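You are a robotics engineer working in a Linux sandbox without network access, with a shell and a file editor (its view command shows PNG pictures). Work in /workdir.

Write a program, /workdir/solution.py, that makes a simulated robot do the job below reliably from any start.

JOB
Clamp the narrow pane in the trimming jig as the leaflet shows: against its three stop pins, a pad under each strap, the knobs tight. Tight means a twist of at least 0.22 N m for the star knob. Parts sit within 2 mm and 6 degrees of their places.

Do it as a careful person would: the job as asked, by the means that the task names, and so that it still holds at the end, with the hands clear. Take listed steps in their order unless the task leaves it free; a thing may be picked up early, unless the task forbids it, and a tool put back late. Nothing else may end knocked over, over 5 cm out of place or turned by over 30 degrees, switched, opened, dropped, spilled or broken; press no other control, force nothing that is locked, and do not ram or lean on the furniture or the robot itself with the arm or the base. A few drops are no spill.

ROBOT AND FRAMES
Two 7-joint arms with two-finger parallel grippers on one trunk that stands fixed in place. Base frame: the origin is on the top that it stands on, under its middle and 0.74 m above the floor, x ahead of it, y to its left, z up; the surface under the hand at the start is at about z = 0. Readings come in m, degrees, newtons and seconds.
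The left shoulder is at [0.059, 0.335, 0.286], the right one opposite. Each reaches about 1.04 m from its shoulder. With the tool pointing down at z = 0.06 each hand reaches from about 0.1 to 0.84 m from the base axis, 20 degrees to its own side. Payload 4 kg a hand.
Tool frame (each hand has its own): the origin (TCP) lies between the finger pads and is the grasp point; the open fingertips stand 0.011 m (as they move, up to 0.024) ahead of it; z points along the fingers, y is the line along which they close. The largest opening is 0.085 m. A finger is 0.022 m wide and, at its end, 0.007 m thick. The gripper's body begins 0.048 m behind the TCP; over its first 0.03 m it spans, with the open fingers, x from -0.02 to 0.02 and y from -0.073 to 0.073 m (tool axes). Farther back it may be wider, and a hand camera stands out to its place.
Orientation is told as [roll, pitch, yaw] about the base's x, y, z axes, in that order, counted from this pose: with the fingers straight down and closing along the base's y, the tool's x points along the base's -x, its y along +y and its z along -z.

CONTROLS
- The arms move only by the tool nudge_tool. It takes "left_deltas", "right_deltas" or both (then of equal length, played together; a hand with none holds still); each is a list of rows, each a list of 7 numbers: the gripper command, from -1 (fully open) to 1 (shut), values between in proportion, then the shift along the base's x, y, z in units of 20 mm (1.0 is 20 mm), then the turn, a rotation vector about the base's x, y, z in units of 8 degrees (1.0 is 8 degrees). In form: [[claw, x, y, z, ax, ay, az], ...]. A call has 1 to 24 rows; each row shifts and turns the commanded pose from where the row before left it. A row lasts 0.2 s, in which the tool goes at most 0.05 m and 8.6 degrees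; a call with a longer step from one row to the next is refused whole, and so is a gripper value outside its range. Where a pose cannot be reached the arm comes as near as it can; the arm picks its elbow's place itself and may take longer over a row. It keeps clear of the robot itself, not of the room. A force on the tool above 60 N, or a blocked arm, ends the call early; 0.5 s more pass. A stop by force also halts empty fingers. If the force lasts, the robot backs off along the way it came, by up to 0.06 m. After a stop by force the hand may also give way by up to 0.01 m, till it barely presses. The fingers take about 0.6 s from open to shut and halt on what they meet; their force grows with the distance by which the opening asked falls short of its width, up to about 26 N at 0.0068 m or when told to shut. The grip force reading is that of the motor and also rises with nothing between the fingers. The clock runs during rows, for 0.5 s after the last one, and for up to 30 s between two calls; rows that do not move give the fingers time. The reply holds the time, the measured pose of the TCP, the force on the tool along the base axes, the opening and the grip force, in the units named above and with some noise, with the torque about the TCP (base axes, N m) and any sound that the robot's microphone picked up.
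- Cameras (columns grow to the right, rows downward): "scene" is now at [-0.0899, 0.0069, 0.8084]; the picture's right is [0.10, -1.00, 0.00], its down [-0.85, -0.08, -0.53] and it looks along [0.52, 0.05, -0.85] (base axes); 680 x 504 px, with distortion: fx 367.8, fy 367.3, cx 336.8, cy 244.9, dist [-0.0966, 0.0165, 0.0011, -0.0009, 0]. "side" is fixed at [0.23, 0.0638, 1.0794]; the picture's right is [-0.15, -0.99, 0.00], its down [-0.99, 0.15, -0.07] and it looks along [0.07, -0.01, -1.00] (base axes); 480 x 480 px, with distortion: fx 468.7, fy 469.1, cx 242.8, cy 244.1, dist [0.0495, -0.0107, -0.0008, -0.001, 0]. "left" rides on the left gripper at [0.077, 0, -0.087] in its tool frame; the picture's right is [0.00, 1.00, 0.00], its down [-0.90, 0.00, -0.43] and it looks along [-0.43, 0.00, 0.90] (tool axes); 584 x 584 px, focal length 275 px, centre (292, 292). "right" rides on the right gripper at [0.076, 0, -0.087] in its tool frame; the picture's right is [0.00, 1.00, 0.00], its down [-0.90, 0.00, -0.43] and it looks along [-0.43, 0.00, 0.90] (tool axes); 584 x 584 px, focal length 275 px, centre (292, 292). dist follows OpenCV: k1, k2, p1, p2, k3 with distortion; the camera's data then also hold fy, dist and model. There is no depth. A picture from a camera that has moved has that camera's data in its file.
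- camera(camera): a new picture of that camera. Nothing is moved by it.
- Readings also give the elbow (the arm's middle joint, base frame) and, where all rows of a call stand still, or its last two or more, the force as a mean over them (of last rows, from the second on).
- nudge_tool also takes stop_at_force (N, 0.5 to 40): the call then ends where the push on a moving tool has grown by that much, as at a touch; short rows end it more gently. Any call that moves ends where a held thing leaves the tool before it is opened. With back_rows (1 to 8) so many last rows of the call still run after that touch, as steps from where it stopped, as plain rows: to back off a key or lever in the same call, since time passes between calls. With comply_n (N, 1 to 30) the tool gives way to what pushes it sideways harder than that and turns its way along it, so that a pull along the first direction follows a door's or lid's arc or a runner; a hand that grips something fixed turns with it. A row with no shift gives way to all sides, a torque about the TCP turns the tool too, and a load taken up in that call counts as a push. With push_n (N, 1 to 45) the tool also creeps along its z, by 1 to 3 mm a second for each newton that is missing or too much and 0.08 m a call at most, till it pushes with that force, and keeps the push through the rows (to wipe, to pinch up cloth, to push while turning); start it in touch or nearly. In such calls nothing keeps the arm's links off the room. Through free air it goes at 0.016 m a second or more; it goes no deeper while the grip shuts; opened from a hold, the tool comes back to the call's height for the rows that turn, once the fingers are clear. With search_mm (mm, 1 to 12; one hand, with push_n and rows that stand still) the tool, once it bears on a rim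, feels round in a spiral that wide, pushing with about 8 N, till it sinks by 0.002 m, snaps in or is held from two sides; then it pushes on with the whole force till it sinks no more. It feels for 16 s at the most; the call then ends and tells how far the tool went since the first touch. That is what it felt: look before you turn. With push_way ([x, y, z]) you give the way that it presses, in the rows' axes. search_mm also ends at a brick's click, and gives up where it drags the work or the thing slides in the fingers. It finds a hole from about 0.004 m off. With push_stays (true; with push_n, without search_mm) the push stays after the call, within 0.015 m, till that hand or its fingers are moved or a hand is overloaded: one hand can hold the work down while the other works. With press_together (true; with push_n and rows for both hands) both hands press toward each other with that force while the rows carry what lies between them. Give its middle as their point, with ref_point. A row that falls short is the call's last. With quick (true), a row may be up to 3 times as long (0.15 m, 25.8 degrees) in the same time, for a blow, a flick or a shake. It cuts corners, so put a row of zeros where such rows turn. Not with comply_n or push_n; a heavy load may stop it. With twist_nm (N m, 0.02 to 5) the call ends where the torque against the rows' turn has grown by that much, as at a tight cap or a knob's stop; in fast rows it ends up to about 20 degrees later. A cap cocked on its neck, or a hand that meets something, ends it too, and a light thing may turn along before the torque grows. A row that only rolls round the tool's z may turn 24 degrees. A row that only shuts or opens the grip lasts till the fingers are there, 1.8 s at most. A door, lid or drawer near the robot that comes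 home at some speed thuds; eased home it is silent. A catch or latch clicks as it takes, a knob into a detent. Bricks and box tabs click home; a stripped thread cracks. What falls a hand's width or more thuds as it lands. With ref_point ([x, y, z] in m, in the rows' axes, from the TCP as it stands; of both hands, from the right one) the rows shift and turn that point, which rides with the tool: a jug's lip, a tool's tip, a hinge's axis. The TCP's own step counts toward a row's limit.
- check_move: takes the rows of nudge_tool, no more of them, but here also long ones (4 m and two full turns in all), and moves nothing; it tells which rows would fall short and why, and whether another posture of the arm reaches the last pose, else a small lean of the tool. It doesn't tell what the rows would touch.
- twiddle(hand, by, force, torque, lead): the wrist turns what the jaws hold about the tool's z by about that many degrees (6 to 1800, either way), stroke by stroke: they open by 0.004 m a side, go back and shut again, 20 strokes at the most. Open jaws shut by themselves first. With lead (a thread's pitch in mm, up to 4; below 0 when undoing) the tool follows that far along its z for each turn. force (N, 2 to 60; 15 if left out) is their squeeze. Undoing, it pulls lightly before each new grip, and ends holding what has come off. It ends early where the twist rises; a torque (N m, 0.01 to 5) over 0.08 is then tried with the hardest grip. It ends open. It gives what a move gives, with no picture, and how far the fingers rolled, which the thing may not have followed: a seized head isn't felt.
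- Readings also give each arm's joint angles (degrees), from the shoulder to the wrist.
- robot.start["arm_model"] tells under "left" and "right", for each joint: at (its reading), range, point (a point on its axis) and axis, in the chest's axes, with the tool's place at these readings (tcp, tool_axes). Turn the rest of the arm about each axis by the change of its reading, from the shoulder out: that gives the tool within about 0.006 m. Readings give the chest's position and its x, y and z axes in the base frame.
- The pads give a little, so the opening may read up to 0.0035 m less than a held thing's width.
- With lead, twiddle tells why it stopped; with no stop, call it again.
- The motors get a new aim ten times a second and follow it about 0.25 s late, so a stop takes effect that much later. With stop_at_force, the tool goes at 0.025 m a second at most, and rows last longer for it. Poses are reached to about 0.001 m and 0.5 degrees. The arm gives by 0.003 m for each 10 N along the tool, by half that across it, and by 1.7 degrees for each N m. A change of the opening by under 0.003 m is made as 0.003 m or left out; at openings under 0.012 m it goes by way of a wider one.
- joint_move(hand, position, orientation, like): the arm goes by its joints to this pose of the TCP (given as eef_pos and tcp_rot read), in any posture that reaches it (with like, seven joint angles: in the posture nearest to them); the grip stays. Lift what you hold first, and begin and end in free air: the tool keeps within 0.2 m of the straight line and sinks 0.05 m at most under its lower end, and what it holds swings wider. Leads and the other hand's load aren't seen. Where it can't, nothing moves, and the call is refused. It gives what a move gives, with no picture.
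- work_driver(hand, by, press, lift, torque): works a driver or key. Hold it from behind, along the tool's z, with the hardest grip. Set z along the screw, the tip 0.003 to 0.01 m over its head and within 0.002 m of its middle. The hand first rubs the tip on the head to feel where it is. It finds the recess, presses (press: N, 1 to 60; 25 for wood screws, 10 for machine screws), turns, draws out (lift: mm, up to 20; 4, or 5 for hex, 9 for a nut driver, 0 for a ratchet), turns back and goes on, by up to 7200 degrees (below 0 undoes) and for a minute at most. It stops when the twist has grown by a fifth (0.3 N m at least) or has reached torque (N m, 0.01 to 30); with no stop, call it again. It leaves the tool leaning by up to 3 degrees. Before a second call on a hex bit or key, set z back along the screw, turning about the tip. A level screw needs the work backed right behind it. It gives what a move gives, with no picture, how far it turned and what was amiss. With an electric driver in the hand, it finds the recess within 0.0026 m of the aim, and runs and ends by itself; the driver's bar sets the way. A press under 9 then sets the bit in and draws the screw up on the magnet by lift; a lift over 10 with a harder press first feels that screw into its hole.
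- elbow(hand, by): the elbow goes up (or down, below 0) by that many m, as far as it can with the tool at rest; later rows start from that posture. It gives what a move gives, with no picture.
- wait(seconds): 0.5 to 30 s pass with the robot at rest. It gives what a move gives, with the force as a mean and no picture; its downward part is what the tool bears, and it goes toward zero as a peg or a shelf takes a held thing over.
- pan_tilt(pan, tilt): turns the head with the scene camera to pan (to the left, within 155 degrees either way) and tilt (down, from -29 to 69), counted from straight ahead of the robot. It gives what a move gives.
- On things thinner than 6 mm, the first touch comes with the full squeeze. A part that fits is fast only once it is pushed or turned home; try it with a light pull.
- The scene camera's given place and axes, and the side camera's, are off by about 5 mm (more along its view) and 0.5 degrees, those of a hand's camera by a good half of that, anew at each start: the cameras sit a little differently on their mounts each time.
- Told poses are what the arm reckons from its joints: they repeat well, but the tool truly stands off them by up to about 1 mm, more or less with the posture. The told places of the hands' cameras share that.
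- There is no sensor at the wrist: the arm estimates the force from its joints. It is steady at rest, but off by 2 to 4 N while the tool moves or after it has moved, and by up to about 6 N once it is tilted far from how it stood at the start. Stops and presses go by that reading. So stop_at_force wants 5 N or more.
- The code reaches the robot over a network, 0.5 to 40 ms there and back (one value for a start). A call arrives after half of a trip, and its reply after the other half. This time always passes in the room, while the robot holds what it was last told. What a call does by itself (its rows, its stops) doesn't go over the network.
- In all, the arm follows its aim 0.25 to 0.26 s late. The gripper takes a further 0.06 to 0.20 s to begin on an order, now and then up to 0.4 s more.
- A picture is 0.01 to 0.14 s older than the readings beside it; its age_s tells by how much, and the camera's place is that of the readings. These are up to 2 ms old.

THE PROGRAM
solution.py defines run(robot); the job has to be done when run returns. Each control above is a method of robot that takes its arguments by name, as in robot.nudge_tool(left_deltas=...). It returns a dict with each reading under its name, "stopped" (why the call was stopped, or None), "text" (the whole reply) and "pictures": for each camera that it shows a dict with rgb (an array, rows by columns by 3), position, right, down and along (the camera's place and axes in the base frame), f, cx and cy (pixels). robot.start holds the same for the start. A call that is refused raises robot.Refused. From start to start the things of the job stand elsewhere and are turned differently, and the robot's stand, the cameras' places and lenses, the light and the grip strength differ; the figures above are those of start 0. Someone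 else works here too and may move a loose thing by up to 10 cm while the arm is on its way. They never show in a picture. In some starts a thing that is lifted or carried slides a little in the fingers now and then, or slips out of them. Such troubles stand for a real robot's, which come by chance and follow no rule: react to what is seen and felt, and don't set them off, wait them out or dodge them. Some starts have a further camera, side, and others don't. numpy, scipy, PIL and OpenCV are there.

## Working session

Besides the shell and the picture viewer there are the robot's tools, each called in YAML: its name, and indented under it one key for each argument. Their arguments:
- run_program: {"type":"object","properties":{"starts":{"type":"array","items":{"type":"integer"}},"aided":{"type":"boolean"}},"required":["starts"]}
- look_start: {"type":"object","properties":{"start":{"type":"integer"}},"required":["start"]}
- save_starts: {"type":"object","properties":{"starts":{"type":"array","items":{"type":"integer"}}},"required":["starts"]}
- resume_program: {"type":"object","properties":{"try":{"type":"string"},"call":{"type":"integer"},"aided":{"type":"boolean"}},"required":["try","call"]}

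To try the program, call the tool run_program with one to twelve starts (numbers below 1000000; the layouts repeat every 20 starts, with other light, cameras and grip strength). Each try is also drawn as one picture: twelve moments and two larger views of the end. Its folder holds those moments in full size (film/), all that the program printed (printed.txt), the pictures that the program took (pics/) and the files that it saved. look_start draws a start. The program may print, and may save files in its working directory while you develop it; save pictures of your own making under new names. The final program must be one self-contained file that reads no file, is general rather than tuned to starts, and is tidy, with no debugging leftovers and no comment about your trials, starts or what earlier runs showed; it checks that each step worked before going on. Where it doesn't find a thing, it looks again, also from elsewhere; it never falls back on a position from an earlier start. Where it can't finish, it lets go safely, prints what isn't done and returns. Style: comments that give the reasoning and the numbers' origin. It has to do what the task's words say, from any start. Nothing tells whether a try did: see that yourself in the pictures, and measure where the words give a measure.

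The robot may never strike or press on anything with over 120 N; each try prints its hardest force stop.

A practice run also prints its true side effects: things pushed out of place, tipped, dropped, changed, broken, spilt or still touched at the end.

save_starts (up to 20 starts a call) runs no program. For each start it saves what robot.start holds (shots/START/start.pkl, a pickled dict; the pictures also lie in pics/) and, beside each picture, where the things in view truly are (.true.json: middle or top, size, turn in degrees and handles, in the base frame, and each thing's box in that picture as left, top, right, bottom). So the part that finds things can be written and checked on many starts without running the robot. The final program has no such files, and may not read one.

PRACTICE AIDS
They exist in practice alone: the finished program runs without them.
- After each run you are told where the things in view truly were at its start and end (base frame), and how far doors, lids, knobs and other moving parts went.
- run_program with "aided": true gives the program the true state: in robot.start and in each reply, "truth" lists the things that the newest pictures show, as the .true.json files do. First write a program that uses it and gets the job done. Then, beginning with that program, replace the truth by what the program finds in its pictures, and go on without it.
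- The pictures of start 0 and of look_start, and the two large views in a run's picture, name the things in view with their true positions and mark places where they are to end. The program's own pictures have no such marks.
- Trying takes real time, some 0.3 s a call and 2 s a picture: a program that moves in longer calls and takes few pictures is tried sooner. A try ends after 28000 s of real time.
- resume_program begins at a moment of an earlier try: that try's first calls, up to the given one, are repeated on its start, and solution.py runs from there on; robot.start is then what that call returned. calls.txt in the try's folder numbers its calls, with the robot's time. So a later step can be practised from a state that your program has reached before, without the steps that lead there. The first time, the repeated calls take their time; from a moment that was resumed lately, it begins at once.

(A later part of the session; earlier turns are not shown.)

```bash
cd /workdir && cat dev/p3_view.py
```

```text
# ----------------------------------------------------------------------------
# Seeing.  Colour says roughly where a part is; its edges then say exactly.
# ----------------------------------------------------------------------------
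class View:
    """A picture with the pose of its camera and the solids that stand in its way."""

    def __init__(self, picture, blockers=()):
        self.rgb = np.asarray(picture["rgb"])[:, :, :3].astype(np.float32)
        self.told = np.eye(4)
        self.told[:3, :3] = Rotation.from_matrix(
            np.array([picture["right"], picture["down"], picture["along"]], float).T).as_matrix()
        self.told[:3, 3] = 1000 * np.array(picture["position"])
        self.frame = self.told
        self.focal = np.array([picture["f"], picture.get("fy", picture["f"])], float)
        self.centre = np.array([picture["cx"], picture["cy"]], float) - 0.5
        self.dist = np.array(picture.get("dist", np.zeros(5)), float)
        self.blockers = list(blockers)
        self.smooth = cv2.GaussianBlur(self.rgb, (0, 0), 0.7)
        self._maps = {}

    @property
    def eye(self):
        return self.frame[:3, 3]

    def pixels(self, local):
        """Pixels of points given in the camera's frame."""
        xy = local[..., :2] / np.maximum(local[..., 2:], 1e-3)
        if self.dist.any():
            k1, k2, p1, p2, k3 = self.dist[:5]
            x, y = np.clip(xy[..., 0], -1.5, 1.5), np.clip(xy[..., 1], -1.5, 1.5)
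            r2 = x * x + y * y
            gain = 1 + r2 * (k1 + r2 * (k2 + r2 * k3))
            xy = np.stack([x * gain + 2 * p1 * x * y + p2 * (r2 + 2 * x * x),
                           y * gain + 2 * p2 * x * y + p1 * (r2 + 2 * y * y)], -1)
        return np.clip(xy * self.focal + self.centre, -9999, 9999)

    def project(self, points):
        return self.pixels(apply(inv(self.frame), points))

    def on_plane(self, uv, z):
        """Where the sight lines of pixels meet the level plane at height z."""
        lens = np.array([[self.focal[0], 0, self.centre[0]], [0, self.focal[1], self.centre[1]], [0, 0, 1]])
        xy = cv2.undistortPoints(np.array(uv, float).reshape(-1, 1, 2), lens, self.dist).reshape(-1, 2)
        ways = np.c_[xy, np.ones(len(xy))] @ self.frame[:3, :3].T
        return self.eye + ways * ((z - self.eye[2]) / np.minimum(ways[:, 2], -1e-3))[:, None]

    def inside(self, uv, margin=3):
        return ((uv >= margin) & (uv < np.array(self.rgb.shape[1::-1]) - 1 - margin)).all(-1)

    def sees(self, points, others=()):
        ok = self.inside(self.project(points))
        for solid in self.blockers:
            ok &= ~solid.hides(points, self.eye, 0.3)
        for solid in others:
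            ok &= ~solid.hides(points, self.eye, -0.3)
        return ok

    def colours(self, uv):
        uv = np.asarray(uv, np.float32)
        grid = uv.reshape(len(uv), -1, 2)
        out = cv2.remap(self.smooth, grid[..., 0], grid[..., 1], cv2.INTER_LINEAR, borderMode=cv2.BORDER_REPLICATE)
        return out.reshape(*uv.shape[:-1], 3)

    def covered(self, solids):
        """The pixels that solids cover."""
        mask = np.zeros(self.rgb.shape[:2], np.uint8)
        for solid in solids:
            local = apply(inv(self.frame), solid.wire)
            if (local[:, 2] > 5).sum() > 2:
                cv2.fillConvexPoly(mask, cv2.convexHull(self.pixels(local[local[:, 2] > 5]).round().astype(np.int32)), 1)
        return mask > 0

    def sample(self, image, points, outside):
        """The image's values where points fall."""
        uv = self.project(points)
        ok = self.inside(uv, 0)
        at = np.where(ok[..., None], uv + 0.5, 0).astype(int)
        return np.where(ok, image[at[..., 1], at[..., 0]], outside)

    def tints(self):
        """Each pixel's colour relative to the wood (see Kind), and the wood's pixels."""
        log = np.log(self.smooth + 8)
        a, b, light = log[..., 0] - log[..., 1], log[..., 1] - log[..., 2], log[..., 1]
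        wood = (a > 0.08) & (a < 0.45) & (b > 0.15) & (b < 0.55) & (light > 3.8)
        for width in (0.1, 0.06):
            if wood.sum() > 500:
                a, b = a - np.median(a[wood]), b - np.median(b[wood])
                wood = (np.abs(a) < width) & (np.abs(b) < width)
        # The light falls off across the bench, so brightness is judged against the wood nearby.
        level = np.median(light[wood]) if wood.any() else np.median(light)
        share, total = (cv2.GaussianBlur(cv2.resize(image.astype(np.float32), None, fx=0.25, fy=0.25,
                                                    interpolation=cv2.INTER_AREA), (0, 0), 7)
                        for image in (wood, wood * (light - level)))
        return a, b, light - level - cv2.resize(total / (share + 0.01), light.shape[::-1]), wood

    def edge_maps(self, blur):
        """For twelve directions, how surely (0 to 1) an edge runs across each pixel."""
        if blur not in self._maps:
            image = np.log(cv2.GaussianBlur(self.rgb, (0, 0), 1.0) + DARK)
            gx, gy = (cv2.Sobel(image, cv2.CV_32F, a, b, scale=0.125) for a, b in ((1, 0), (0, 1)))
            xx, xy, yy = (gx * gx).mean(2), (gx * gy).mean(2), (gy * gy).mean(2)
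            maps = []
            for a in np.arange(12) * np.pi / 12:
                c, s = np.float32(np.cos(a)), np.float32(np.sin(a))
                across = c * c * xx + 2 * c * s * xy + s * s * yy
                strength = np.maximum(across - 3 * (xx + yy - across), 0)
                sure = strength / (strength + FAINT ** 2)
                maps.append(cv2.GaussianBlur(sure, (0, 0), blur) if blur else sure)
            self._maps[blur] = np.array(maps, np.float16)
        return self._maps[blur]


DARK = 25.0    # grey levels added before taking ratios, so that grain in the dark isn't an edge
FAINT = 0.025  # relative change per pixel at which an edge is half believed; grain gives about 0.008


class Trace:
    """The visible edge points of a shape in a view, each matched to an edge of the picture."""

    def __init__(self, view, shape, T, others=()):
        self.view, self.shape = view, shape
        eye = apply(inv(T), view.eye)
        points, ways, facing = shape.edges(eye)
        keep = np.flatnonzero(facing)
        for solid in shape.solids:
            keep = keep[~solid.hides(points[keep], eye, -0.3)]
        self.possible = shape.rows[keep, 12].sum()
        self.keep = keep[view.sees(apply(T, points[keep]), others)]
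        self.points, self.ways, self.weight = points[self.keep], ways[self.keep], shape.rows[self.keep, 12]
        self.uv = view.project(apply(T, self.points))
        self.run = unit(view.project(apply(T, self.points + 0.1 * self.ways)) - self.uv)
        self.normal = self.run[:, ::-1] * (1, -1)

    def match(self, reach):
        """Pick the likeliest edge along each normal, within about reach pixels."""
        self.offset, self.trust = np.zeros((2, len(self.keep)))
        if len(self.keep):
            steps = np.arange(-2 * int(2 * reach + 2), 2 * int(2 * reach + 2) + 1) * 0.5
            line = self.uv[:, None] + steps[:, None] * self.normal[:, None]
            profile = sum(self.view.colours(line + k * self.run[:, None]) for k in (-1.2, 0, 1.2)) / 3
            slope = np.sqrt(((profile[:, 2:] - profile[:, :-2]) ** 2).mean(2))
            before, at, after = slope[:, :-2], slope[:, 1:-1], slope[:, 2:]
            strength = at / (profile[:, 2:-2].mean(2) + DARK)
            sure = strength ** 2 / (strength ** 2 + FAINT ** 2) * ((at >= before) & (at > after))
            where = steps[2:-2] + 0.25 * (after - before) / np.maximum(2 * at - before - after, 1e-6) * (sure > 0)
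            best = (sure * strength ** 0.3 * np.exp(-0.5 * (where / reach) ** 2)).argmax(1)
            rows = np.arange(len(best))
            self.offset, self.trust = where[rows, best], sure[rows, best]
        self.found = self.uv + self.offset[:, None] * self.normal
        return self

    def misfit(self, camera_from_shape, points=None):
        local = apply(camera_from_shape, self.points if points is None else points)
        return ((self.view.pixels(local) - self.found) * self.normal).sum(1)

    def agreement(self):
        """The weight of the points that lie on an edge of the picture."""
        return float((self.weight * self.trust * np.exp(-0.5 * (self.offset / 0.8) ** 2)).sum())


def robust_step(misfit, weight, x, spread, scale):
    """Gauss-Newton on misfit(x) (pixels) with Cauchy weights; spread is the prior's width about 0."""
    base = misfit(x)
    jacobian = np.stack([(misfit(x + 1e-3 * e) - base) / 1e-3 for e in np.eye(len(x))], 1)
    prior = np.diag(1 / np.asarray(spread, float) ** 2)
    step = np.zeros(len(x))
    for _ in range(4):
        w = weight / (1 + ((base + jacobian @ step) / scale) ** 2)
        step = -np.linalg.solve(jacobian.T @ (jacobian * w[:, None]) + prior, jacobian.T @ (w * base) + prior @ x)
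    return x + step


LEVEL = (10, 10, 0, 0, 0, 20)  # how a part that lies on a known level may differ from a guess


def fit(views, shape, T, spread=LEVEL, frame=None, others=(), reaches=(3, 2, 1.2, 1)):
    """Move a shape till its edges lie on those of the pictures.  spread is how far it
    may well go along and about the axes of frame (the base's axes at the shape, if left
    out).  Returns the pose and the share of its visible edges that the pictures confirm."""
    frame = pose(T[:3, 3]) if frame is None else frame
    start, x = inv(frame) @ T, np.zeros(6)

    def at(x):
        return frame @ pose(x[:3], x[3:]) @ start

    for reach in reaches:
        traces = [Trace(view, shape, at(x), others).match(reach) for view in views]
        cameras = [inv(view.frame) for view in views]
        x = robust_step(lambda x: np.concatenate([t.misfit(c @ at(x)) for t, c in zip(traces, cameras)]),
                        np.concatenate([t.weight * t.trust for t in traces]), x,
                        np.maximum(spread, 1e-4), reach / 2)
    traces = [Trace(view, shape, at(x), others).match(1) for view in views]
    # A shape that is mostly hidden isn't confirmed by the little that shows.
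    return at(x), min(t.agreement() / max(t.weight.sum(), 0.4 * t.possible, 1) for t in traces)


def best_move(view, shape, T, moves, others=(), blur=1.5):
    """Of many small moves (4x4, in the base frame), the pose whose edges suit the picture best."""
    trace = Trace(view, shape, T, others)
    some = slice(None, None, len(trace.keep) // 120 + 1)
    if len(trace.keep) < 8:
        return T, 0.0
    to_camera = inv(view.frame) @ np.asarray(moves) @ T
    uv, ahead = (view.pixels(np.einsum("mij,nj->mni", to_camera[:, :3, :3], points[some]) + to_camera[:, None, :3, 3])
                 for points in (trace.points, trace.points + 0.1 * trace.ways))
    way = np.round(np.arctan2(uv[..., 0] - ahead[..., 0], ahead[..., 1] - uv[..., 1]) * 12 / np.pi).astype(int) % 12
    ok = view.inside(uv, 0)
    at = np.where(ok[..., None], uv + 0.5, 0).astype(int)
    scores = (view.edge_maps(blur)[way, at[..., 1], at[..., 0]] * ok) @ trace.weight[some] / trace.weight[some].sum()
    return moves[scores.argmax()] @ T, float(scores.max())


def plane_moves(frame, xs, ys, turns):
    """Shifts along a frame's x and y with turns about its z, each given as (how far, in what steps)."""
    x, y, turn = (v.ravel() for v in np.meshgrid(
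        *(np.linspace(-far, far, 2 * int(np.ceil(far / step)) + 1) for far, step in (xs, ys, turns))))
    moves = np.tile(np.eye(4), (len(x), 1, 1))
    moves[:, :3, :3], moves[:, 0, 3], moves[:, 1, 3] = axis_turns(turn, "z"), x, y
    return frame @ moves @ inv(frame)


def best_patches(view, mask, places, yaws, inner, outer, apart, least, ground=False):
    """Ground frames where the inner points fall on the mask (0 to 1) and the outer ones
    on wood or other ground, best first and at least apart from each other."""
    if not len(places):
        return []
    a, b, light, _ = view.tints
    bare = (a + b > -0.2) & (a < 0.15) & (light < 0.2) | ground
    beside = np.where(mask > 0, mask, np.where(bare, 0, 0.7))
    scores = []
    for yaw in yaws:
        turn = flat(0, 0, 0, yaw)
        hit, miss = (view.sample(image, places[:, None] + apply(turn, points), 0.4).mean(1)
                     for image, points in ((mask, inner), (beside, outer)))
        scores.append(hit - miss)
    best, yaw = np.max(scores, 0), np.asarray(yaws)[np.argmax(scores, 0)]
    found = []
    while best.max() > least and len(found) < 8:
        top = best.argmax()
        # Small round things score alike over a few places; the middle of those is meant.
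        near = np.linalg.norm(places - places[top], axis=1)
        alike = (near < 0.5 * apart) & (best > best[top] - 0.03)
        found.append((flat(*places[alike].mean(0), yaw[top]), best[top]))
        best[near < apart] = -1
    return found


def patch(half, z, margin):
    """Points within a level rectangle, and round it at a margin."""
    counts = np.clip(np.round(half / 4), 3, 9).astype(int)
    inner = corners(*(np.linspace(-1, 1, n) * max(h - 3, 0.7 * h) for h, n in zip(half, counts)), (z,))
    outer = corners(*(np.linspace(-1, 1, n + 1) * (h + margin) for h, n in zip(half, counts)), (z,))
    return inner, outer[(np.abs(outer[:, :2]) > half + margin - 0.01).any(1)]


def bench_places(step):
    """The part of the bench that the arms can reach."""
    return np.stack(np.meshgrid(np.arange(0.0, 760, step), np.arange(-850.0, 850, step), [0.0]), -1).reshape(-1, 3)


def find_jig(view):
    """The jig is the one large grey patch with wood all round it; its edges tell front from back."""
    a, b, light, wood = view.tints
    mask = np.where(view.covered(view.blockers), 0.4, (a + b < -0.3) & (light < 0.3))
    places = bench_places(8)
    places = places[view.sample(mask, places, 0) > 0.5]
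    best = None, 0.0
    for ground, _ in best_patches(view, mask, places, np.arange(-90, 90, 6), *patch(np.array([85, 125]), PLATE, 14), 100, 0.5)[:2]:
        for yaw in (0, 180):
            T = ground @ flat(0, 0, 0, yaw) @ flat(-10, 0, PLATE)
            T, _ = best_move(view, JIG, T, plane_moves(T, (15, 2.5), (15, 2.5), (6, 1.5)))
            best = max(best, fit([view], JIG, T, (10, 10, 5, 0, 0, 10)), key=lambda found: found[1])
    return best[0] if best[1] > 0.4 else None


def find_leaflet(view):
    """The leaflet is the white sheet that rises from the wood behind the work."""
    a, b, light, wood = view.tints
    hidden = view.covered(view.blockers)
    mask = np.where(hidden, 0.4, np.where(wood, 0.0, np.where((light > 0.1) & (a + b < -0.2), 1.0, 0.6)))
    slope = np.array([0.5, 0, 0.866])
    along = np.linspace(-200, 200, 13)
    inner = np.array([y * EY + 10 * slope for y in along] + [y * EY + s * slope for y in (-200, 200) for s in range(30, 200, 25)])
    outer = np.array([y * EY - 14 * EX for y in along] + [y * EY + s * slope for y in (-228, 228) for s in range(10, 130, 20)])
    places = bench_places(8)
    places = places[(places[:, 0] > 300) & (view.sample(mask, places + 10 * slope, 0) > 0.9)]
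    for T, _ in best_patches(view, mask, places, np.arange(-40, 41, 2.5), inner, outer, 400, 0.4)[:1]:
        T, _ = best_move(view, LEAFLET, T, plane_moves(T, (12, 3), (18, 3), (3, 1)))
        return fit([view], LEAFLET, T)[0]
    return None


def find_clutter(view, known):
    """Solids round the blue things (tape roll, tape measure) that share the bench."""
    a, b, light, _ = view.tints
    blue = ((b < -0.65) & ~view.covered(view.blockers + known)).astype(np.uint8)
    count, _, stats, centres = cv2.connectedComponentsWithStats(cv2.dilate(blue, np.ones((5, 5), np.uint8)))
    spots = [view.on_plane(centres[k], 25)[0] for k in range(1, count) if stats[k, cv2.CC_STAT_AREA] > 60]
    return [Solid(np.vstack([ring(62, z, spot, 12) for z in (0, 70)]), 10.0) for spot in spots if 250 < spot[0] < 900]


class Thing:
    """A part where it was last seen, how well its edges and its colour fitted, and from how far."""

    def __init__(self, kind, rest, T, quality, distance):
        self.kind, self.rest, self.T, self.quality, self.distance = kind, rest, T, quality, distance
        self.score = 0.0

    @property
    def ground(self):
        return self.T @ inv(self.rest.T)

    @property
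    def middle(self):
        return apply(self.ground, (0, 0, self.rest.height))

    @property
    def solids(self):
        return self.kind.shape.placed(self.T)


def settle_on_edges(view, kind, rest, middle, yaws, others, floor):
    """Fit a part, lying in one way, whose coloured bulk is seen towards the point middle."""
    sight = middle - view.eye
    middle = view.eye + sight * (floor + rest.height - view.eye[2]) / sight[2]
    step = max(0.8, 1.2 * norm(sight) / view.focal[0])  # about a pixel
    turns = (9 * bool(rest.period), np.degrees(step / rest.half.max()))
    # Shadows and the fingers shift a patch of colour, most of all along a long part.
    xs, ys = ((max(5, half / 3), step) for half in rest.half)
    grounds = [flat(*middle[:2], floor, yaw) for yaw in yaws]
    tries = sorted((best_move(view, kind.shape, ground @ rest.T, plane_moves(ground, xs, ys, turns), others, 1.0)
                    for ground in grounds), key=lambda found: -found[1])
    spread = (10, 10, 0, 0, 0, 20 * bool(rest.period))
    fits = [fit([view], kind.shape, T, spread, pose(middle), others, (2, 1.2, 1)) for T, _ in tries[:2]]
    return Thing(kind, rest, *max(fits, key=lambda found: found[1]), norm(sight))


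def find_parts(view, kind, taken, ground, others, floors):
    """The parts of a kind that a picture shows.  The pixels in taken are accounted for, those
    in ground show something that a part may lie on; others are the solids of all else, and
    floors(kind, rest, point) gives the heights on which a part may stand there."""
    a, b, light, wood = view.tints
    seen = kind.tint(a, b, light)
    bench = np.zeros(wood.shape, np.uint8)
    solid_wood = cv2.findNonZero(cv2.erode(wood.astype(np.uint8), np.ones((7, 7), np.uint8)) | ground)
    if solid_wood is not None:
        cv2.fillConvexPoly(bench, cv2.convexHull(solid_wood), 1)
    mask = np.where(taken, 0.4, seen).astype(np.float32) * bench
    upright = kind.rests[0]
    places = bench_places(3 if upright.half.max() < 30 else 5)
    places = places[np.linalg.norm((places - view.eye)[:, :2], axis=1) < 1.25 * view.eye[2]]
    near = cv2.dilate((seen & ~taken).astype(np.uint8), np.ones((5, 5), np.uint8)) & bench
    places = places[view.sample(near, places + upright.height * EZ, 0) > 0]
    # What shows against the jig or the block is looked for at their height, on the same sight line.
    sights = view.eye - places - upright.height * EZ
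    places += sights * (PLATE / sights[:, 2] * view.sample(ground, places + upright.height * EZ, 0))[:, None]
    yaws = np.arange(0, 180, 7.5 if upright.half.max() > 30 else 15) if upright.period >= 180 else [0]
    things = []
    for place, score in best_patches(view, mask, places, yaws, *patch(upright.half, upright.height, 8),
                                     1.6 * upright.half.min(), 0.45, ground):
        middle, yaw = apply(place, upright.height * EZ), heading(place[:, 0])
        if any(solid.gap(middle) < 4 for thing in things for solid in thing.solids):
            continue
        options = []
        for rest in kind.rests:
            starts = yaw + np.arange(0, rest.period, 180) if upright.period >= 180 else np.arange(0, rest.period or 1, 18)
            options += [settle_on_edges(view, kind, rest, middle, starts, others, floor) for floor in floors(kind, rest, middle)]
            # Parts mostly lie upright; other ways are tried only where that fits poorly.
            if max(thing.quality for thing in options) > 0.8:
                break
        best = max(options, key=lambda thing: thing.quality + 0.08 * (thing.rest is upright))
        best.score = score
        things.append(best)
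    return things
```

```bash
cd /workdir && cat dev/p4_arm.py dev/p5_hand.py
```

```text
# ----------------------------------------------------------------------------
# The arm's posture.  The robot finds the exact joint angles itself; this model
# (a ball shoulder, an elbow, a ball wrist) only chooses among postures and
# foresees the way between two of them.
# ----------------------------------------------------------------------------
LINK = 54.0  # the links' radius


def ball_angles(R, flipped):
    """The turns about z, y and z that make up rotations; there are two such sets."""
    angles = np.degrees(np.c_[np.arctan2(R[:, 1, 2], R[:, 0, 2]), np.arccos(np.clip(R[:, 2, 2], -1, 1)),
                              np.arctan2(R[:, 2, 1], -R[:, 2, 0])])
    return wrap(angles * (1, -1, 1) + (180, 0, 180)) if flipped else angles


class Arm:
    def __init__(self, model, chest):
        # With all joints at zero the arm stands straight up, its axes along z and y in turn.
        T, points, axes = np.eye(4), [], []
        for point, axis, angle in zip(1000 * np.array(model["point"]), np.array(model["axis"]), model["at"]):
            points.append(apply(T, point) + chest)
            axes.append(T[:3, :3] @ axis)
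            T = T @ pose(point) @ pose(turn=-angle * unit(axis)) @ pose(-point)
        tcp = apply(T, 1000 * np.array(model["tcp"])) + chest
        self.shoulder = (points[1] + points[5]) / 2 * (1, 1, 0) + points[1] * EZ
        self.upper, self.fore, self.hand = np.diff([points[1][2], points[3][2], points[5][2], tcp[2]])
        self.signs = np.sign([axis[1] + axis[2] for axis in axes])
        self.tool = (T[:3, :3] @ np.array(model["tool_axes"]).T).round()
        self.low, self.high = np.array(model["range"], float).T
        self.outward = np.sign(self.shoulder[1])
        self.column = rod(self.shoulder * (1, 1, 0), self.shoulder, LINK)

    def chain(self, joints):
        """Elbows, wrists and tool poses for rows of joint angles."""
        angles = np.atleast_2d(joints) * self.signs
        frames = list(itertools.accumulate((axis_turns(angles[:, k], "zy"[k % 2]) for k in range(7)), np.matmul))
        elbow = self.shoulder + self.upper * frames[2][:, :, 2]
        wrist = elbow + self.fore * frames[3][:, :, 2]
        tools = np.tile(np.eye(4), (len(angles), 1, 1))
        tools[:, :3, :3], tools[:, :3, 3] = frames[6] @ self.tool, wrist + self.hand * frames[6][:, :, 2]
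        return elbow, wrist, tools

    def solve(self, T, swings, flipped=False):
        """Joint angles for a tool pose, with the elbow swung outward from straight up by swings."""
        reach = T[:3, 3] - self.hand * T[:3, 2] - self.shoulder
        way, far = unit(reach), norm(reach)
        cos = np.clip((self.upper ** 2 + far ** 2 - self.fore ** 2) / (2 * self.upper * far), -1, 1)
        up = unit(EZ - way[2] * way)
        swings = np.radians(swings)[:, None]
        upper = cos * way + np.sqrt(1 - cos ** 2 + 1e-9) * (np.cos(swings) * up + np.sin(swings) * self.outward * np.cross(up, way))
        fore = unit(reach - self.upper * upper)
        hinge = unit(np.cross(upper, fore))
        R = np.stack([np.cross(hinge, upper), hinge, upper], -1)
        bend = np.degrees(np.arccos(np.clip((upper * fore).sum(1), -1, 1)))
        rest = (R @ axis_turns(bend, "y")).transpose(0, 2, 1) @ T[:3, :3] @ self.tool.T
        return np.c_[ball_angles(R, flipped), bend, ball_angles(rest, False)] * self.signs

    def strain(self, joints):
        """How awkward postures are: near a joint's end, stretched, twisted, or with two
        axes nearly in line, where a small move of the tool needs a large one of the joints."""
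        joints = np.atleast_2d(joints)
        room = np.minimum(joints - self.low, self.high - joints)
        room[:, 3] = np.minimum(self.high[3] - joints[:, 3] + 3, joints[:, 3] - 14)
        cost = (np.maximum(1 - room / 30, 0) ** 2 * 4).sum(1)
        cost += (np.maximum(1 - np.abs(joints[:, [1, 5]]) / 25, 0) ** 2 * (1.5, 3)).sum(1)
        cost += (np.maximum(np.abs(joints[:, [2, 4]]) - 75, 0) ** 2).sum(1) / 900
        return np.where(room.min(1) < 6, np.inf, cost)

    def links(self, joints):
        """Solids round the column under the shoulder, the upper arm and the forearm."""
        (elbow,), (wrist,), _ = self.chain(joints)
        return [self.column, rod(self.shoulder, elbow, LINK), rod(elbow, wrist, LINK)]



# ----------------------------------------------------------------------------
# One hand: moving it and gripping.
# ----------------------------------------------------------------------------
DOWN = pose(turn=(0, 180, 0))  # the tool at rest: fingers down, closing along the base's y
TOUCH = 6.0                    # N; the force reading is off by 2 to 4 N while the tool moves


class Trouble(Exception):
    """A step didn't work out; the job looks at how things stand and tries again."""


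class Hand:
    def __init__(self, side, robot, readings):
        self.side, self.robot, self.readings = side, robot, readings
        self.arm = Arm(robot.start["arm_model"][side], 1000 * np.array(readings["chest position"]))
        self.aim = self.tool           # rows count from the commanded pose, not the reached one
        self.asked = self.opening
        # Out to its own side, above everything on the bench and clear of the other arm's work.
        self.berth = self.arm.shoulder + (230, 330 * self.arm.outward, 50)
        self.parked = None             # the arm's solids when it is there
        self.mount = None              # the camera's true pose in its told frame
        self.load = self.grasp = None  # the thing held, and its pose in the tool's frame
        self.width = 0.0               # the opening at which it was gripped

    def reading(self, name):
        return np.array(self.readings[f"{self.side}_{name}"], float)

    @property
    def tool(self):
        T = pose(1000 * self.reading("eef_pos"))
        T[:3, :3] = Rotation.from_euler("xyz", self.reading("tcp_rot"), degrees=True).as_matrix() @ DOWN[:3, :3]
        return T

    @property
    def joints(self):
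        return self.reading("joint angles")

    @property
    def opening(self):
        return 1000 * float(self.reading("opening"))

    @property
    def is_parked(self):
        return norm(self.tool[:3, 3] - self.berth) < 30

    def solids(self):
        tool = self.tool
        return [solid.moved(tool) for solid in hand_solids(self.opening)] + self.arm.links(self.joints)

    def load_solids(self):
        return self.load.kind.shape.placed(self.tool @ self.grasp) if self.load else []

    def call(self, control, **arguments):
        """Use a control, keep its readings, and notice at once if the load has gone."""
        reply = getattr(self.robot, control)(**arguments)
        self.readings.update(reply)
        if reply["stopped"]: print("      stopped:", reply["stopped"][:150])  # dev
        if self.load and self.opening < self.width - 5:
            self.aim, name, self.load = self.tool, self.load.kind.name, None
            raise Trouble(f"the {name} slipped out of the {self.side} hand")
        return reply

    def move(self, target, step=20.0, still=0, **options):
        """Go straight to a pose in rows of step mm, then rest for some rows.  Returns whether
        a force stopped the move."""
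        shift, turn = target[:3, 3] - self.aim[:3, 3], turn_of(target @ inv(self.aim))
        count = int(np.ceil(max(norm(shift) / step, norm(turn) / 8, 1)))
        claw = float(np.clip(1 - 2 * self.asked / OPEN, -1, 1))
        rows = [[claw, *map(float, shift / count / 20), *map(float, turn / count / 8)]] * count + [[claw] + [0.0] * 6] * still
        for first in range(0, len(rows), 24):
            stopped = self.call("nudge_tool", **{f"{self.side}_deltas": rows[first:first + 24]}, **options)["stopped"]
            if stopped:
                self.aim = self.tool
                return True
        self.aim = self.tool if "push_n" in options else target
        # The arm gives 0.3 mm a newton at most, so a larger miss means that it fell short.
        if norm((self.tool - self.aim)[:3, 3]) > 4 + 0.3 * norm(self.reading("wrist_force")):
            self.aim = self.tool
            raise Trouble(f"the {self.side} arm fell short of {target[:3, 3].round()}")
        return False

    def shift(self, by, **options):
        return self.move(pose(by) @ self.aim, **options)

    def glide(self, target, step=12.0, **options):
        """A move that should meet nothing.  It ends at rest, so that a picture is sharp and in step."""
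        if self.move(target, step, still=1, **options):
            raise Trouble(f"the {self.side} hand met something")

    def settle(self, target, point, within=0.35):
        """Bring a point (tool's frame) to where it would be at the target pose.  The joints
        move in steps of up to 1 mm, so the aim is corrected by part of what is still missing."""
        for attempt in range(5):
            miss, twist = apply(target, point) - apply(self.tool, point), turn_of(target @ inv(self.tool))
            if norm(miss[:2]) < within and abs(miss[2]) < 1 and norm(twist) < 0.6:
                return
            about = pose(apply(self.aim, point))
            correction = pose(miss * (0.6 if attempt else 1)) @ about @ pose(turn=twist * (norm(twist) > 0.4)) @ inv(about)
            self.glide(correction @ self.aim, stop_at_force=10)

    def rise(self, height):
        """Straight up, till the fingers and their load are at least so high."""
        tool = self.tool
        solids = [solid.moved(tool) for solid in hand_solids(self.opening)] + self.load_solids()
        self.glide(raised(self.aim, max(height - min(solid.low[2] for solid in solids), 0)))

    def grip(self, opening):
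        self.asked = opening
        self.move(self.aim)

    def hop(self, target, joints):
        """Go by the joints to a pose, in the posture nearest to the given one."""
        angles = Rotation.from_matrix(target[:3, :3] @ DOWN[:3, :3].T).as_euler("xyz", degrees=True)
        stopped = self.call("joint_move", hand=self.side, position=[float(v) / 1000 for v in target[:3, 3]],
                            orientation=[float(v) for v in angles], like=[float(v) for v in joints])["stopped"]
        print("      hop", self.side, target[:3, 3].round(), round(lean_of(target)), joints.round(), "off", np.abs(self.joints - joints).max().round(), self.readings["t"])  # dev
        if stopped or norm((self.tool - target)[:3, 3]) > 6:
            self.aim = self.tool
            raise Trouble(f"the {self.side} arm was stopped on its way")
        self.aim = target
```

```bash
cd /workdir && cat dev/p6_world.py dev/p7_plan.py
```

```text
# ----------------------------------------------------------------------------
# The bench as it was last seen.
# ----------------------------------------------------------------------------
class Seat:
    """A part's place in the jig.  entry is the height over it at which the part first meets
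    the jig, drop the height at which it is let go, and under are the seats that it covers."""

    def __init__(self, name, kind, place, turns, entry, drop, under=()):
        self.name, self.kind, self.pose, self.turns = name, kind, flat(*place), turns
        self.entry, self.drop, self.under = entry, drop, under
        self.thing = None    # the part that is in or near it
        self.good = False    # whether that part was last seen to sit right
        self.tight = kind is not KNOB
        self.misplaced = False  # whether it was seen from several sides not to

    def off(self, T):
        """How far a part at T (jig's frame) is out of place, as a share of what is let pass."""
        if self.kind is PANE:
            return max(PANE.shape.placed(T)[0].gap(np.c_[HOLES, [5.0] * 3]).max() - 9, 0) / 1.0
        local, period = inv(self.pose) @ T, self.kind.rests[0].period
        turn = abs(wrap(heading(local[:, 0]), period)) if period >= 180 else 0
        # The job allows 2 mm and 6 degrees; the pictures tell within 0.4 mm and 1 degree.
        # Pins, straps and knobs are held in place by their holes once they are down.
        return max(norm(local[:2, 3]) / (1.3 if self.kind is PAD else 2), turn / 4.5)


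def leaflet_steps():
    """The seats in the order of the leaflet."""
    sides = ("left", "right")
    pins = [Seat(f"{name} stop pin", PIN, (*hole, -SHANK), range(0, 360, 30), SHANK, 2.0)
            for name, hole in zip(("end", "left", "right"), HOLES)]
    pane = Seat("pane", PANE, (0, 0, 0), (0, 180), 20, 0.6)
    pads = [Seat(f"{side} pad", PAD, (0, y, GLASS), (0, 180), 0, 0.3, [pane]) for side, (_, y) in zip(sides, STUDS)]
    straps = [Seat(f"{side} strap", STRAP, (*stud, HEEL), (0,), STUD_TOP - HEEL, 1.2, [pane, pad])
              for side, stud, pad in zip(sides, STUDS, pads)]
    knobs = [Seat(f"{side} star knob", KNOB, (*stud, THREAD), range(0, 360, 30), STUD_TOP - THREAD, 0, [strap, *strap.under])
             for side, stud, strap in zip(sides, STUDS, straps)]
    return [*pins, pane, *pads, *straps, *knobs]


class Bench:
    def __init__(self, robot):
        self.robot = robot
        self.readings = dict(robot.start)
        self.hands = [Hand(side, robot, self.readings) for side in ("left", "right")]
        self.jig = self.leaflet = None
        self.seats = leaflet_steps()
        self.clutter, self.things = [], []  # things are the loose parts

    def other(self, hand):
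        return self.hands[hand is self.hands[0]]

    def surroundings(self):
        return (LEAFLET.placed(self.leaflet) if self.leaflet is not None else []) + self.clutter

    def seated(self):
        return [seat.thing for seat in self.seats if seat.thing]

    def standing(self, but=None):
        """The solids of all that stands on the bench."""
        return ((JIG.placed(self.jig) if self.jig is not None else []) + self.surroundings()
                + [solid for thing in self.things + self.seated() if thing is not but for solid in thing.solids])

    def on_jig(self, point, margin=0.0):
        return JIG.solids[0].gap(apply(inv(self.jig), point) * (1, 1, 0) - 10 * EZ) < margin

    def loose(self, kind):
        """The loose parts of a kind: first any that lies on the jig, then the surest."""
        return sorted((thing for thing in self.things if thing.kind is kind),
                      key=lambda thing: -thing.quality - thing.score - self.on_jig(thing.middle))

    def remove(self, thing):
        self.things = [other for other in self.things if other is not thing]
        for seat in self.seats:
            if seat.thing is thing:
                seat.thing, seat.good, seat.tight = None, False, seat.kind is not KNOB

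    def covers(self, seat):
        """The seats whose parts lie over a seat, the topmost first."""
        return [other for other in self.seats[::-1] if other.thing and seat in other.under]

    def floors(self, kind, rest, point):
        """The heights on which a part may stand at a point."""
        if self.on_jig(point):
            return [PLATE] + [PLATE + GLASS for seat in self.seats if seat.kind is PANE and seat.thing]
        for block in self.loose(BLOCK):
            local = apply(inv(block.T), point) * (1, 1, 0)
            if rest is PIN.rests[0] and min(norm(local - y * EY) for y in BLOCK_HOLES) < 14:
                return [20 - SHANK]
            if not kind.grey and BLOCK.shape.solids[0].gap(local + 10 * EZ) < 0:
                return [0.0, 20.0]
        return [0.0]

    def look(self, hand=None):
        """A picture from a hand's camera, or from the head's."""
        name = hand.side if hand else "scene"
        blockers = list(TRUNK)
        for each in self.hands:
            if each is hand:
                blockers += [solid.moved(hand.tool) for solid in finger_solids(round(hand.opening)) + [PALM]]
                blockers.append(hand.arm.column)
            else:
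                blockers += each.solids()
        view = View(self.robot.camera(camera=name)["pictures"][name], blockers)
        if hand and hand.mount is not None:
            view.frame = view.told @ hand.mount
        return view

    def overview(self, pan):
        """A picture from the head, whose error of place is taken out by the jig, once that is known."""
        self.readings.update(self.robot.pan_tilt(pan=pan, tilt=62))
        view = self.look()
        if self.jig is not None:
            hiding = [solid for thing in self.seated() for solid in thing.solids]
            T, _ = best_move(view, JIG, self.jig, plane_moves(self.jig, (15, 2), (15, 2), (1, 1)), hiding)
            T, quality = fit([view], JIG, T, (5, 5, 0, 0, 0, 1), others=hiding)
            if quality > 0.4:
                view.frame = self.jig @ inv(T) @ view.frame
        return view

    def notice(self, view):
        """Bring the loose things that a picture takes in up to date."""
        bases = JIG.placed(self.jig)
        known = self.surroundings() + [solid for hand in self.hands for solid in hand.load_solids()]
        for kind in KINDS:
            seated = [solid for thing in self.seated() if kind.grey or thing.kind is kind for solid in thing.solids]
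            taken = view.covered(view.blockers + known + seated + (bases if kind.grey else []))
            taken = cv2.dilate(taken.astype(np.uint8), np.ones((3 + 2 * kind.grey,) * 2, np.uint8)) > 0
            others = known + bases + [solid for thing in self.seated() for solid in thing.solids]
            found = [thing for thing in find_parts(view, kind, taken, view.covered(bases) & ~taken, others, self.floors)
                     if thing.quality > 0.5 and thing.quality + thing.score > 1.3]
            for old in self.loose(kind):
                leeway = 0.03 * (old.distance + norm(old.middle - view.eye))
                twin = min(found, key=lambda thing: norm(thing.middle - old.middle), default=None)
                apart = norm(twin.middle - old.middle) if twin else np.inf
                if apart < leeway / 2 and old.distance < 0.6 * twin.distance:
                    found.remove(twin)  # the earlier, nearer sight of it is the better one
                elif apart < 10 + leeway or self.plainly_shows(view, old, others):
                    self.remove(old)
            self.things += found
            (bases if kind is BLOCK else known).extend(solid for thing in self.loose(kind) for solid in thing.solids)
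        print("      things:", "; ".join("%s%s %s %.2f/%.2f" % (t.kind.name, "" if t.rest is t.kind.rests[0] else " " + t.rest.name.upper(), t.middle.round(), t.score, t.quality) for t in self.things))  # dev

    @staticmethod
    def plainly_shows(view, thing, others):
        """Whether a picture would have shown a thing well, if it were still there."""
        outline = apply(thing.ground, np.vstack(patch(thing.rest.half, thing.rest.height, 4)))
        sight = thing.middle - view.eye
        return norm(sight[:2]) < view.eye[2] and norm(sight) < 1.5 * thing.distance + 150 and view.sees(outline, others).mean() > 0.8

    def refit_jig(self, view):
        """The jig as a hand sees it from where it is, which takes out the arm's own error."""
        hiding = [solid for thing in self.things + self.seated() for solid in thing.solids]
        hiding += [solid for hand in self.hands for solid in hand.load_solids()]
        T, quality = fit([view], JIG, self.jig, (1, 1, 0.3, 0, 0, 0.2), others=hiding)
        print("      jig", (T[:3, 3] - self.jig[:3, 3]).round(2), round(heading(T[:, 0]), 2), round(quality, 2))  # dev
        return T if quality > 0.25 else self.jig

    def judge(self, view):
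        """Measure the seated parts that a picture shows well enough.  Returns, for each of
        their seats, whether the part was found there at all."""
        to_jig, found = self.jig @ inv(self.refit_jig(view)), {}
        view.frame = to_jig @ view.frame
        for seat in self.seats:
            if seat.thing:
                shape, T, others = seat.kind.shape, seat.thing.T, self.standing(seat.thing)
                bare, trace = Trace(view, shape, T), Trace(view, shape, T, others)
                if bare.weight.sum() < 0.7 * bare.possible or trace.weight.sum() < 0.3 * bare.possible:
                    continue
                turn = 6 * (seat.kind is not PIN)
                spread = (2, 2, 2 * (seat.kind is KNOB), 0, 0, turn)
                T, quality = fit([view], shape, T, spread, others=others, reaches=(2, 1.2, 1))
                if quality < 0.7:
                    wider, _ = best_move(view, shape, T, plane_moves(T, (7, 0.7), (7, 0.7), (2 * turn, 1.5)), others, 1.0)
                    T, quality = max((T, quality + 0.05), fit([view], shape, wider, spread, others=others, reaches=(2, 1.2, 1)),
                                     key=lambda option: option[1])
                if quality < 0.5 and self.covers(seat):
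                    continue  # in the shadow of what lies on it, which is judged in its turn
                found[seat] = quality > 0.5
                if found[seat]:
                    seat.thing.T = T
                seat.good = found[seat] and seat.off(inv(self.jig) @ T) < 1
                print("      judge %s %s %.1f q%.2f off %.2f" % (seat.name, (inv(self.jig @ seat.pose) @ T)[:3, 3].round(1), heading((inv(self.jig) @ T)[:, 0]), quality, seat.off(inv(self.jig) @ T)), "" if seat.good else "NOT GOOD")  # dev
        return found


# ----------------------------------------------------------------------------
# Postures, and ways across the bench.
# ----------------------------------------------------------------------------
SWINGS = np.array([15.0, 5, 25, 35, 50, -5, -15, -25, -40])
CARRY = 55.0  # fingers and loads travel this high: 15 mm over a pin that stands in its block


class Ways:
    def __init__(self, bench):
        self.bench = bench

    def room(self, hand, joints, tools, other_arm):
        """The least gap of an arm, in a row of postures, to the robot's other parts and the leaflet."""
        elbows, wrists, _ = hand.arm.chain(joints)
        shares = np.linspace(0, 1, 8)[:, None, None]
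        links = np.vstack([(elbows + shares * (wrists - elbows)).reshape(-1, 3),
                           (elbows + 0.6 * shares * (hand.arm.shoulder - elbows)).reshape(-1, 3)])
        skin = np.vstack([solid.points for solid in hand_solids(min(hand.opening, 60))] + [solid.wire[::3] for solid in WRIST])
        skin = (skin @ tools[:, :3, :3].transpose(0, 2, 1) + tools[:, None, :3, 3]).reshape(-1, 3)
        low, high = np.minimum(skin.min(0), links.min(0)) - 100, np.maximum(skin.max(0), links.max(0)) + 100
        body = [solid for solid in TRUNK + other_arm if (solid.low < high).all() and (solid.high > low).all()]
        if self.bench.leaflet is not None:
            body += LEAFLET.placed(self.bench.leaflet)
        gaps = [min(solid.gap(links).min() - LINK, solid.gap(skin).min()) for solid in body]
        return min(gaps + [hand.arm.column.gap(skin).min(), links[:, 2].min() - LINK - CARRY])

    def posture(self, hand, *targets):
        """The easiest posture at the first of some tool poses that also serves for the others,
        with the other arm parked, and its cost; (None, inf) where there is none."""
        options, other = [], self.bench.other(hand)
        for flipped in (False, True):
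            sets = np.array([hand.arm.solve(T, SWINGS, flipped) for T in targets])
            cost = np.max([hand.arm.strain(joints) for joints in sets], 0) + np.abs(SWINGS - 15) / 40
            cost[np.abs(sets - sets[0]).max((0, 2)) > 60] = np.inf
            options += zip(cost, sets.transpose(1, 0, 2))
        for cost, joints in sorted(options, key=lambda option: option[0])[:4]:
            if cost < np.inf:
                room = self.room(hand, joints, np.array(targets), other.parked or other.solids())
                # The leaflet's place and the arm's model are each good to 8 mm.
                if room > 15:
                    return joints[0], cost + max(40 - room, 0) / 10
        return None, np.inf

    @staticmethod
    def hops(hand, target, joints, vias):
        """Poses and postures along straight legs, close enough that moving by the joints
        keeps near the line.  The last joint turns evenly, so it never has to pass its end."""
        start = hand.tool
        line = [start[:3, 3], *vias, target[:3, 3]]
        tilting = angle_between(start[:3, 2], target[:3, 2]) / (len(line) - 1)
        places = [a + (b - a) * k / count for a, b in zip(line, line[1:])
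                  for count in [int(max(norm(b - a) / 170, tilting / 35)) + 1] for k in range(1, count + 1)]
        hops = [(start, hand.joints)]
        for k, place in enumerate(places[:-1]):
            wish = hops[-1][1] + (joints - hops[-1][1]) / (len(places) - k)
            axis = unit(start[:3, 2] + (k + 1) / len(places) * (target[:3, 2] - start[:3, 2]))
            T = pose(place, angle_between(-EZ, axis) * unit(np.cross(-EZ, axis))) @ DOWN
            sets = np.vstack([hand.arm.solve(T, SWINGS, flipped) for flipped in (False, True)])
            sets[:, 6] = wish[6]
            cost = hand.arm.strain(sets) + np.abs(sets - wish).sum(1) / 40
            if cost.min() == np.inf:
                return None
            T[:3, :3] = hand.arm.chain(sets[cost.argmin()])[2][0, :3, :3]
            hops.append((T, sets[cost.argmin()]))
        return hops + [(target, joints)]

    def is_free(self, hand, hops):
        """Whether the hand, its load and the arm pass everything on these hops."""
        path, tools = [], []
        for (Ta, a), (Tb, b) in zip(hops, hops[1:]):
            shares = np.linspace(0, 1, int(norm(Tb[:3, 3] - Ta[:3, 3]) / 12 + np.abs(b - a).max() / 8) + 2)[:, None]
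            joints = a + shares * (b - a)
            T = hand.arm.chain(joints)[2]
            T[:, :3, 3] += (1 - shares) * (Ta[:3, 3] - T[0, :3, 3]) + shares * (Tb[:3, 3] - T[-1, :3, 3])
            path.append(joints)
            tools.append(T)
        path, tools = np.vstack(path), np.vstack(tools)
        skin = [solid.wire[::2] for solid in hand_solids(hand.opening)]
        if hand.load:
            skin += [solid.wire for solid in hand.load.kind.shape.placed(hand.grasp)]
        skin = np.vstack(skin) @ tools[:, :3, :3].transpose(0, 2, 1) + tools[:, None, :3, 3]
        # The ends are where they are; the way between may not come nearer than they do.
        if skin[..., 2].min() < min(CARRY - 5, skin[[0, -1], :, 2].min() - 2):
            return False
        low = skin[skin[..., 2] < 105]
        for solid in self.bench.standing():
            near = low[((low > solid.low - 12) & (low < solid.high + 12)).all(1)]
            if len(near) and solid.gap(near).min() < min(12, solid.gap(skin[[0, -1]]).min() - 1):
                return False
        other_arm = self.bench.other(hand).solids()
        return self.room(hand, path, tools, other_arm) > min(30, self.room(hand, path[[0, -1]], tools[[0, -1]], other_arm) - 5)

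    def travel(self, hand, target, joints):
        """Take a hand through free air to a pose, by the shortest and lowest way that is free."""
        a, b = hand.tool[:3, 3], target[:3, 3]
        level = max(a[2], b[2])
        ways = [[]] + [[(a + b) / 2 * (1, 1, 0) + z * EZ] for z in (level + 15, level + 45)]
        ways += [[np.r_[a[:2], z], np.r_[b[:2], z]] for z in (level + 15, level + 45)]
        ways += [[np.array([x, y, z])] for x in (220.0, 320, 420) for y in np.arange(-700.0, 701, 100) for z in (level + 10, level + 90)]
        ways += [[np.r_[a[:2], z], *via, np.r_[b[:2], z]] for z in (230, 350)
                 for via in [[]] + [[np.array([380, y, z])] for y in (-400, 0, 400)]]
        for vias in sorted(ways, key=lambda vias: np.linalg.norm(np.diff([a, *vias, b], axis=0), axis=1).sum() + 40 * len(vias)):
            hops = self.hops(hand, target, joints, vias)
            if hops and self.is_free(hand, hops):
                try:
                    for hop in hops[1:]:
                        hand.hop(*hop)
                    return
                except self.bench.robot.Refused:
                    print("      REFUSED", hop[0][:3, 3].round(), hop[1].round())  # dev
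                    continue  # the robot knows its body better; another way may suit it
        raise Trouble(f"the {hand.side} arm found no free way to {b.round()}")

    def go(self, hand, target, joints):
        """Travel with the other arm out of the way."""
        self.park(self.bench.other(hand))
        self.travel(hand, target, joints)

    def effort(self, hand, joints):
        """A cost for getting into a posture, more if the arms have to change over."""
        return np.abs(joints - hand.joints).sum() / 400 + (not self.bench.other(hand).is_parked)

    def overhead(self, hands, place, yaws=range(0, 360, 30), roll=None):
        """The easiest downward pose at a place, as (hand, pose, posture); roll sets the last joint."""
        options = []
        for hand, yaw in itertools.product(hands, yaws):
            T = flat(*place, yaw) @ DOWN
            joints, cost = self.posture(hand, T)
            if joints is not None:
                if roll is not None:
                    T, joints = T @ flat(0, 0, 0, (roll - joints[6]) * hand.arm.signs[6]), np.r_[joints[:6], roll]
                options.append((cost + self.effort(hand, joints), hand, T, joints))
        if not options:
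            raise Trouble(f"no hand reaches over {np.round(place)}")
        return min(options, key=lambda option: option[0])[1:]

    def park(self, hand):
        if not hand.is_parked:
            self.travel(*self.overhead([hand], hand.berth))
        hand.parked = hand.solids()


# ----------------------------------------------------------------------------
# Choosing a hand and a grip.
# ----------------------------------------------------------------------------
HOVER = 80.0     # a part is first looked at from this far over the grip
OVER_JIG = 86.0  # a load passes over the jig this high: 12 mm over a tightened knob
# About the line along which the jaws close; above 0 the camera is on the upper side.  A lean
# reaches near the shoulder, far out or under the leaflet, and lets a fallen part be turned up.
LEANS = (0, 15, -15, 30, -30, 45, 60)

# A hand at a tool pose: its posture a little higher up, and by how much its jaws may be
# wider than the part.
Stance = collections.namedtuple("Stance", "cost hand tool width spare joints")


def grips_on(thing):
    """The tool poses that grip a thing as it lies, with their widths and costs."""
    for grip in thing.kind.grips:
        axis, point = thing.T[:3, :3] @ grip.axis, apply(thing.T, grip.point)
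        if abs(axis[2]) < 0.2:
            for turn, lean in itertools.product((-90, 90), LEANS):
                T = flat(0, 0, 0, heading(axis) + turn) @ DOWN @ pose(turn=(0, lean, 0))
                # A leaning finger holds with its lower corner, 11 mm from its middle.
                corner, hold = apply(T, [(-x * np.clip(lean / full, -1, 1), 0, tip_reach(grip.width))
                                         for x, full in ((11, 1), (8, 30))])
                T[:3, 3] = *(point - hold)[:2], max(point[2] - grip.bite, thing.ground[2, 3] + 2) - corner[2]
                yield T, grip.width, grip.cost


def lean_cost(tool):
    """Upright is surest; with the camera on the low side it sees less and comes near the bench."""
    lean, camera_low = lean_of(tool), tool[2, 0] < 0
    return lean / 10 * (1 + camera_low / 2) if lean < (52 if camera_low else 65) and abs(tool[2, 1]) < 0.25 else np.inf


def cheapest(options):
    return min(filter(None, options), key=lambda option: option[0], default=None)


class Planner:
    """Plans how a thing gets to a seat (with none, out of the way), for the bench as it stands now."""

    def __init__(self, ways, thing, seat):
        self.ways, self.bench, self.thing, self.seat = ways, ways.bench, thing, seat
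        self.others = self.bench.standing(thing)
        self.known = {}

    def stance(self, hand, tool, width, rise):
        """How a hand can come down by rise to a pose, or None."""
        key = hand.side, width, (tool.round(2) + 0.0).tobytes()
            self.known[key] = self._stance(hand, tool, width, rise) if lean_cost(tool) < np.inf else None

    def _stance(self, hand, tool, width, rise):
        joints, cost = self.ways.posture(hand, raised(tool, rise), tool)
        if cost > 8:
            return None
        # The sizes of the hand's body are less sure than those of the fingers.
        body = [solid.moved(tool) for solid in [PALM] + WRIST]
        near = [solid for solid in self.others if (solid.low[:2] < tool[:2, 3] + 260).all() and (solid.high[:2] > tool[:2, 3] - 260).all()]
        room = min(clearance(body, near, 14), *(solid.low[2] for solid in body)) - 8
        margin, spare = max((min(room, spare / 2, clearance([solid.moved(tool) for solid in finger_solids(round(width + spare))], near, 6)), spare)
                            for spare in (12, 8, 5))
        if margin < 1.4:  # fingers are set down within 1 mm
            return None
        return Stance(cost + lean_cost(tool) + (6 - margin) / 2, hand, tool, width, spare, joints)

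    def seating(self, hand, grasp, width):
        """The stances in which a hand with this grasp puts the part into its seat."""
        goals = [self.bench.jig @ self.seat.pose @ flat(0, 0, self.seat.drop, turn) for turn in self.seat.turns] if self.seat else []
        return filter(None, (self.stance(hand, goal @ inv(grasp), width, OVER_JIG - goal[2, 3]) for goal in goals))

    def spots(self):
        """Free places on the bench from which a hand can take the part to its seat, first those
        that both hands reach with ease."""
        kind, hands = self.thing.kind, self.bench.hands
        places = corners(np.arange(200.0, 580, 20), self.bench.jig[1, 3] + np.arange(-440.0, 441, 20), (5,))
        # Room for the part, and beside it for fingers that come at it from any side.
        solids = self.others + TRUNK + [hand.arm.column for hand in hands]
        free = np.min([solid.gap(places) for solid in solids], 0) - norm(kind.rests[0].half)
        reach = np.array([np.linalg.norm((places - hand.arm.shoulder)[:, :2], axis=1) for hand in hands])
        cost = np.maximum(np.abs(reach - 470) - 120, 0).sum(0) + 4 * np.maximum(60 - free, 0)
        cost += np.linalg.norm(places - self.thing.middle, axis=1) / 10
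        cost[free < 20] = np.inf
        spots = []
        while cost.min() < np.inf and len(spots) < 5:
            spot = places[cost.argmin(), :2]
            cost[np.linalg.norm(places[:, :2] - spot, axis=1) < 80] = np.inf
            there = Thing(kind, kind.rests[0], flat(*spot) @ kind.rests[0].T, 1.0, 0.0)
            if not self.seat or self.best_grip(there, self.seating, 0):
                spots.append(spot)
        return spots

    def setting_down(self, hand, grasp, width, attitudes):
        """The stances in which a hand with this grasp puts the part on the best free place that serves."""
        poses = []
        for attitude in attitudes:
            T = pose(turn=attitude)
            points = np.vstack([solid.points for solid in self.thing.kind.shape.placed(T)])
            poses.append(flat(*-points.mean(0)[:2], -points[:, 2].min()) @ T @ inv(grasp))
        poses = [T for T in poses if lean_cost(T) < np.inf]
        for spot in self.spots if poses else ():
            tools = (flat(*spot, 0, yaw) @ T for T in poses for yaw in range(0, 360, 45))
            stances = list(filter(None, (self.stance(hand, tool, width, CARRY + 4) for tool in tools)))
            if stances:
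                return stances
        return []

    def onward(self):
        """Where the part may go, in the order of preference: into its seat; else upright onto the
        bench, to be gripped afresh there; else halfway to upright."""
        return [self.seating] + [functools.partial(self.setting_down, attitudes=attitudes)
                                 for attitudes in ([(0, 0, 0)], self.thing.kind.halfway)]

    def best_grip(self, thing, onward, most=90):
        """The best stance, of those that lean no more than most, for a thing that is to go on in one way."""
        best, least = None, np.inf
        for tool, width, extra in sorted(grips_on(thing), key=lambda grip: grip[2] + lean_cost(grip[0])):
            for hand in self.bench.hands if extra + lean_cost(tool) < least and lean_of(tool) < most + 1 else ():
                stance = self.stance(hand, tool, width, HOVER)
                if stance:
                    cost = stance.cost + extra + self.ways.effort(hand, stance.joints) - is_over(hand, tool)
                    then = cost < least and cheapest(onward(hand, inv(tool) @ thing.T, width))
                    if then and cost + then.cost < least:
                        best, least = stance, cost + then.cost
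        return best

    def pick(self):
        """The best stance for gripping the thing so that it can go on, or None."""
        return next(filter(None, (self.best_grip(self.thing, onward) for onward in self.onward())), None)

    def put(self, hand):
        """The best stance for putting a hand's load down, and whether that is in the seat."""
        for onward in self.onward():
            stance = cheapest(stance._replace(cost=stance.cost + self.ways.effort(hand, stance.joints))
                              for stance in onward(hand, hand.grasp, hand.width))
            if stance:
                return stance, onward == self.seating
        raise Trouble(f"the {hand.side} hand has nowhere to put the {self.thing.kind.name}")


def is_over(hand, tool):
    """Whether a hand hovers so near a grip that it can go on by small steps."""
    return norm((raised(tool, HOVER) - hand.tool)[:3, 3]) < 25 and norm(turn_of(tool @ inv(hand.tool))) < 14
```

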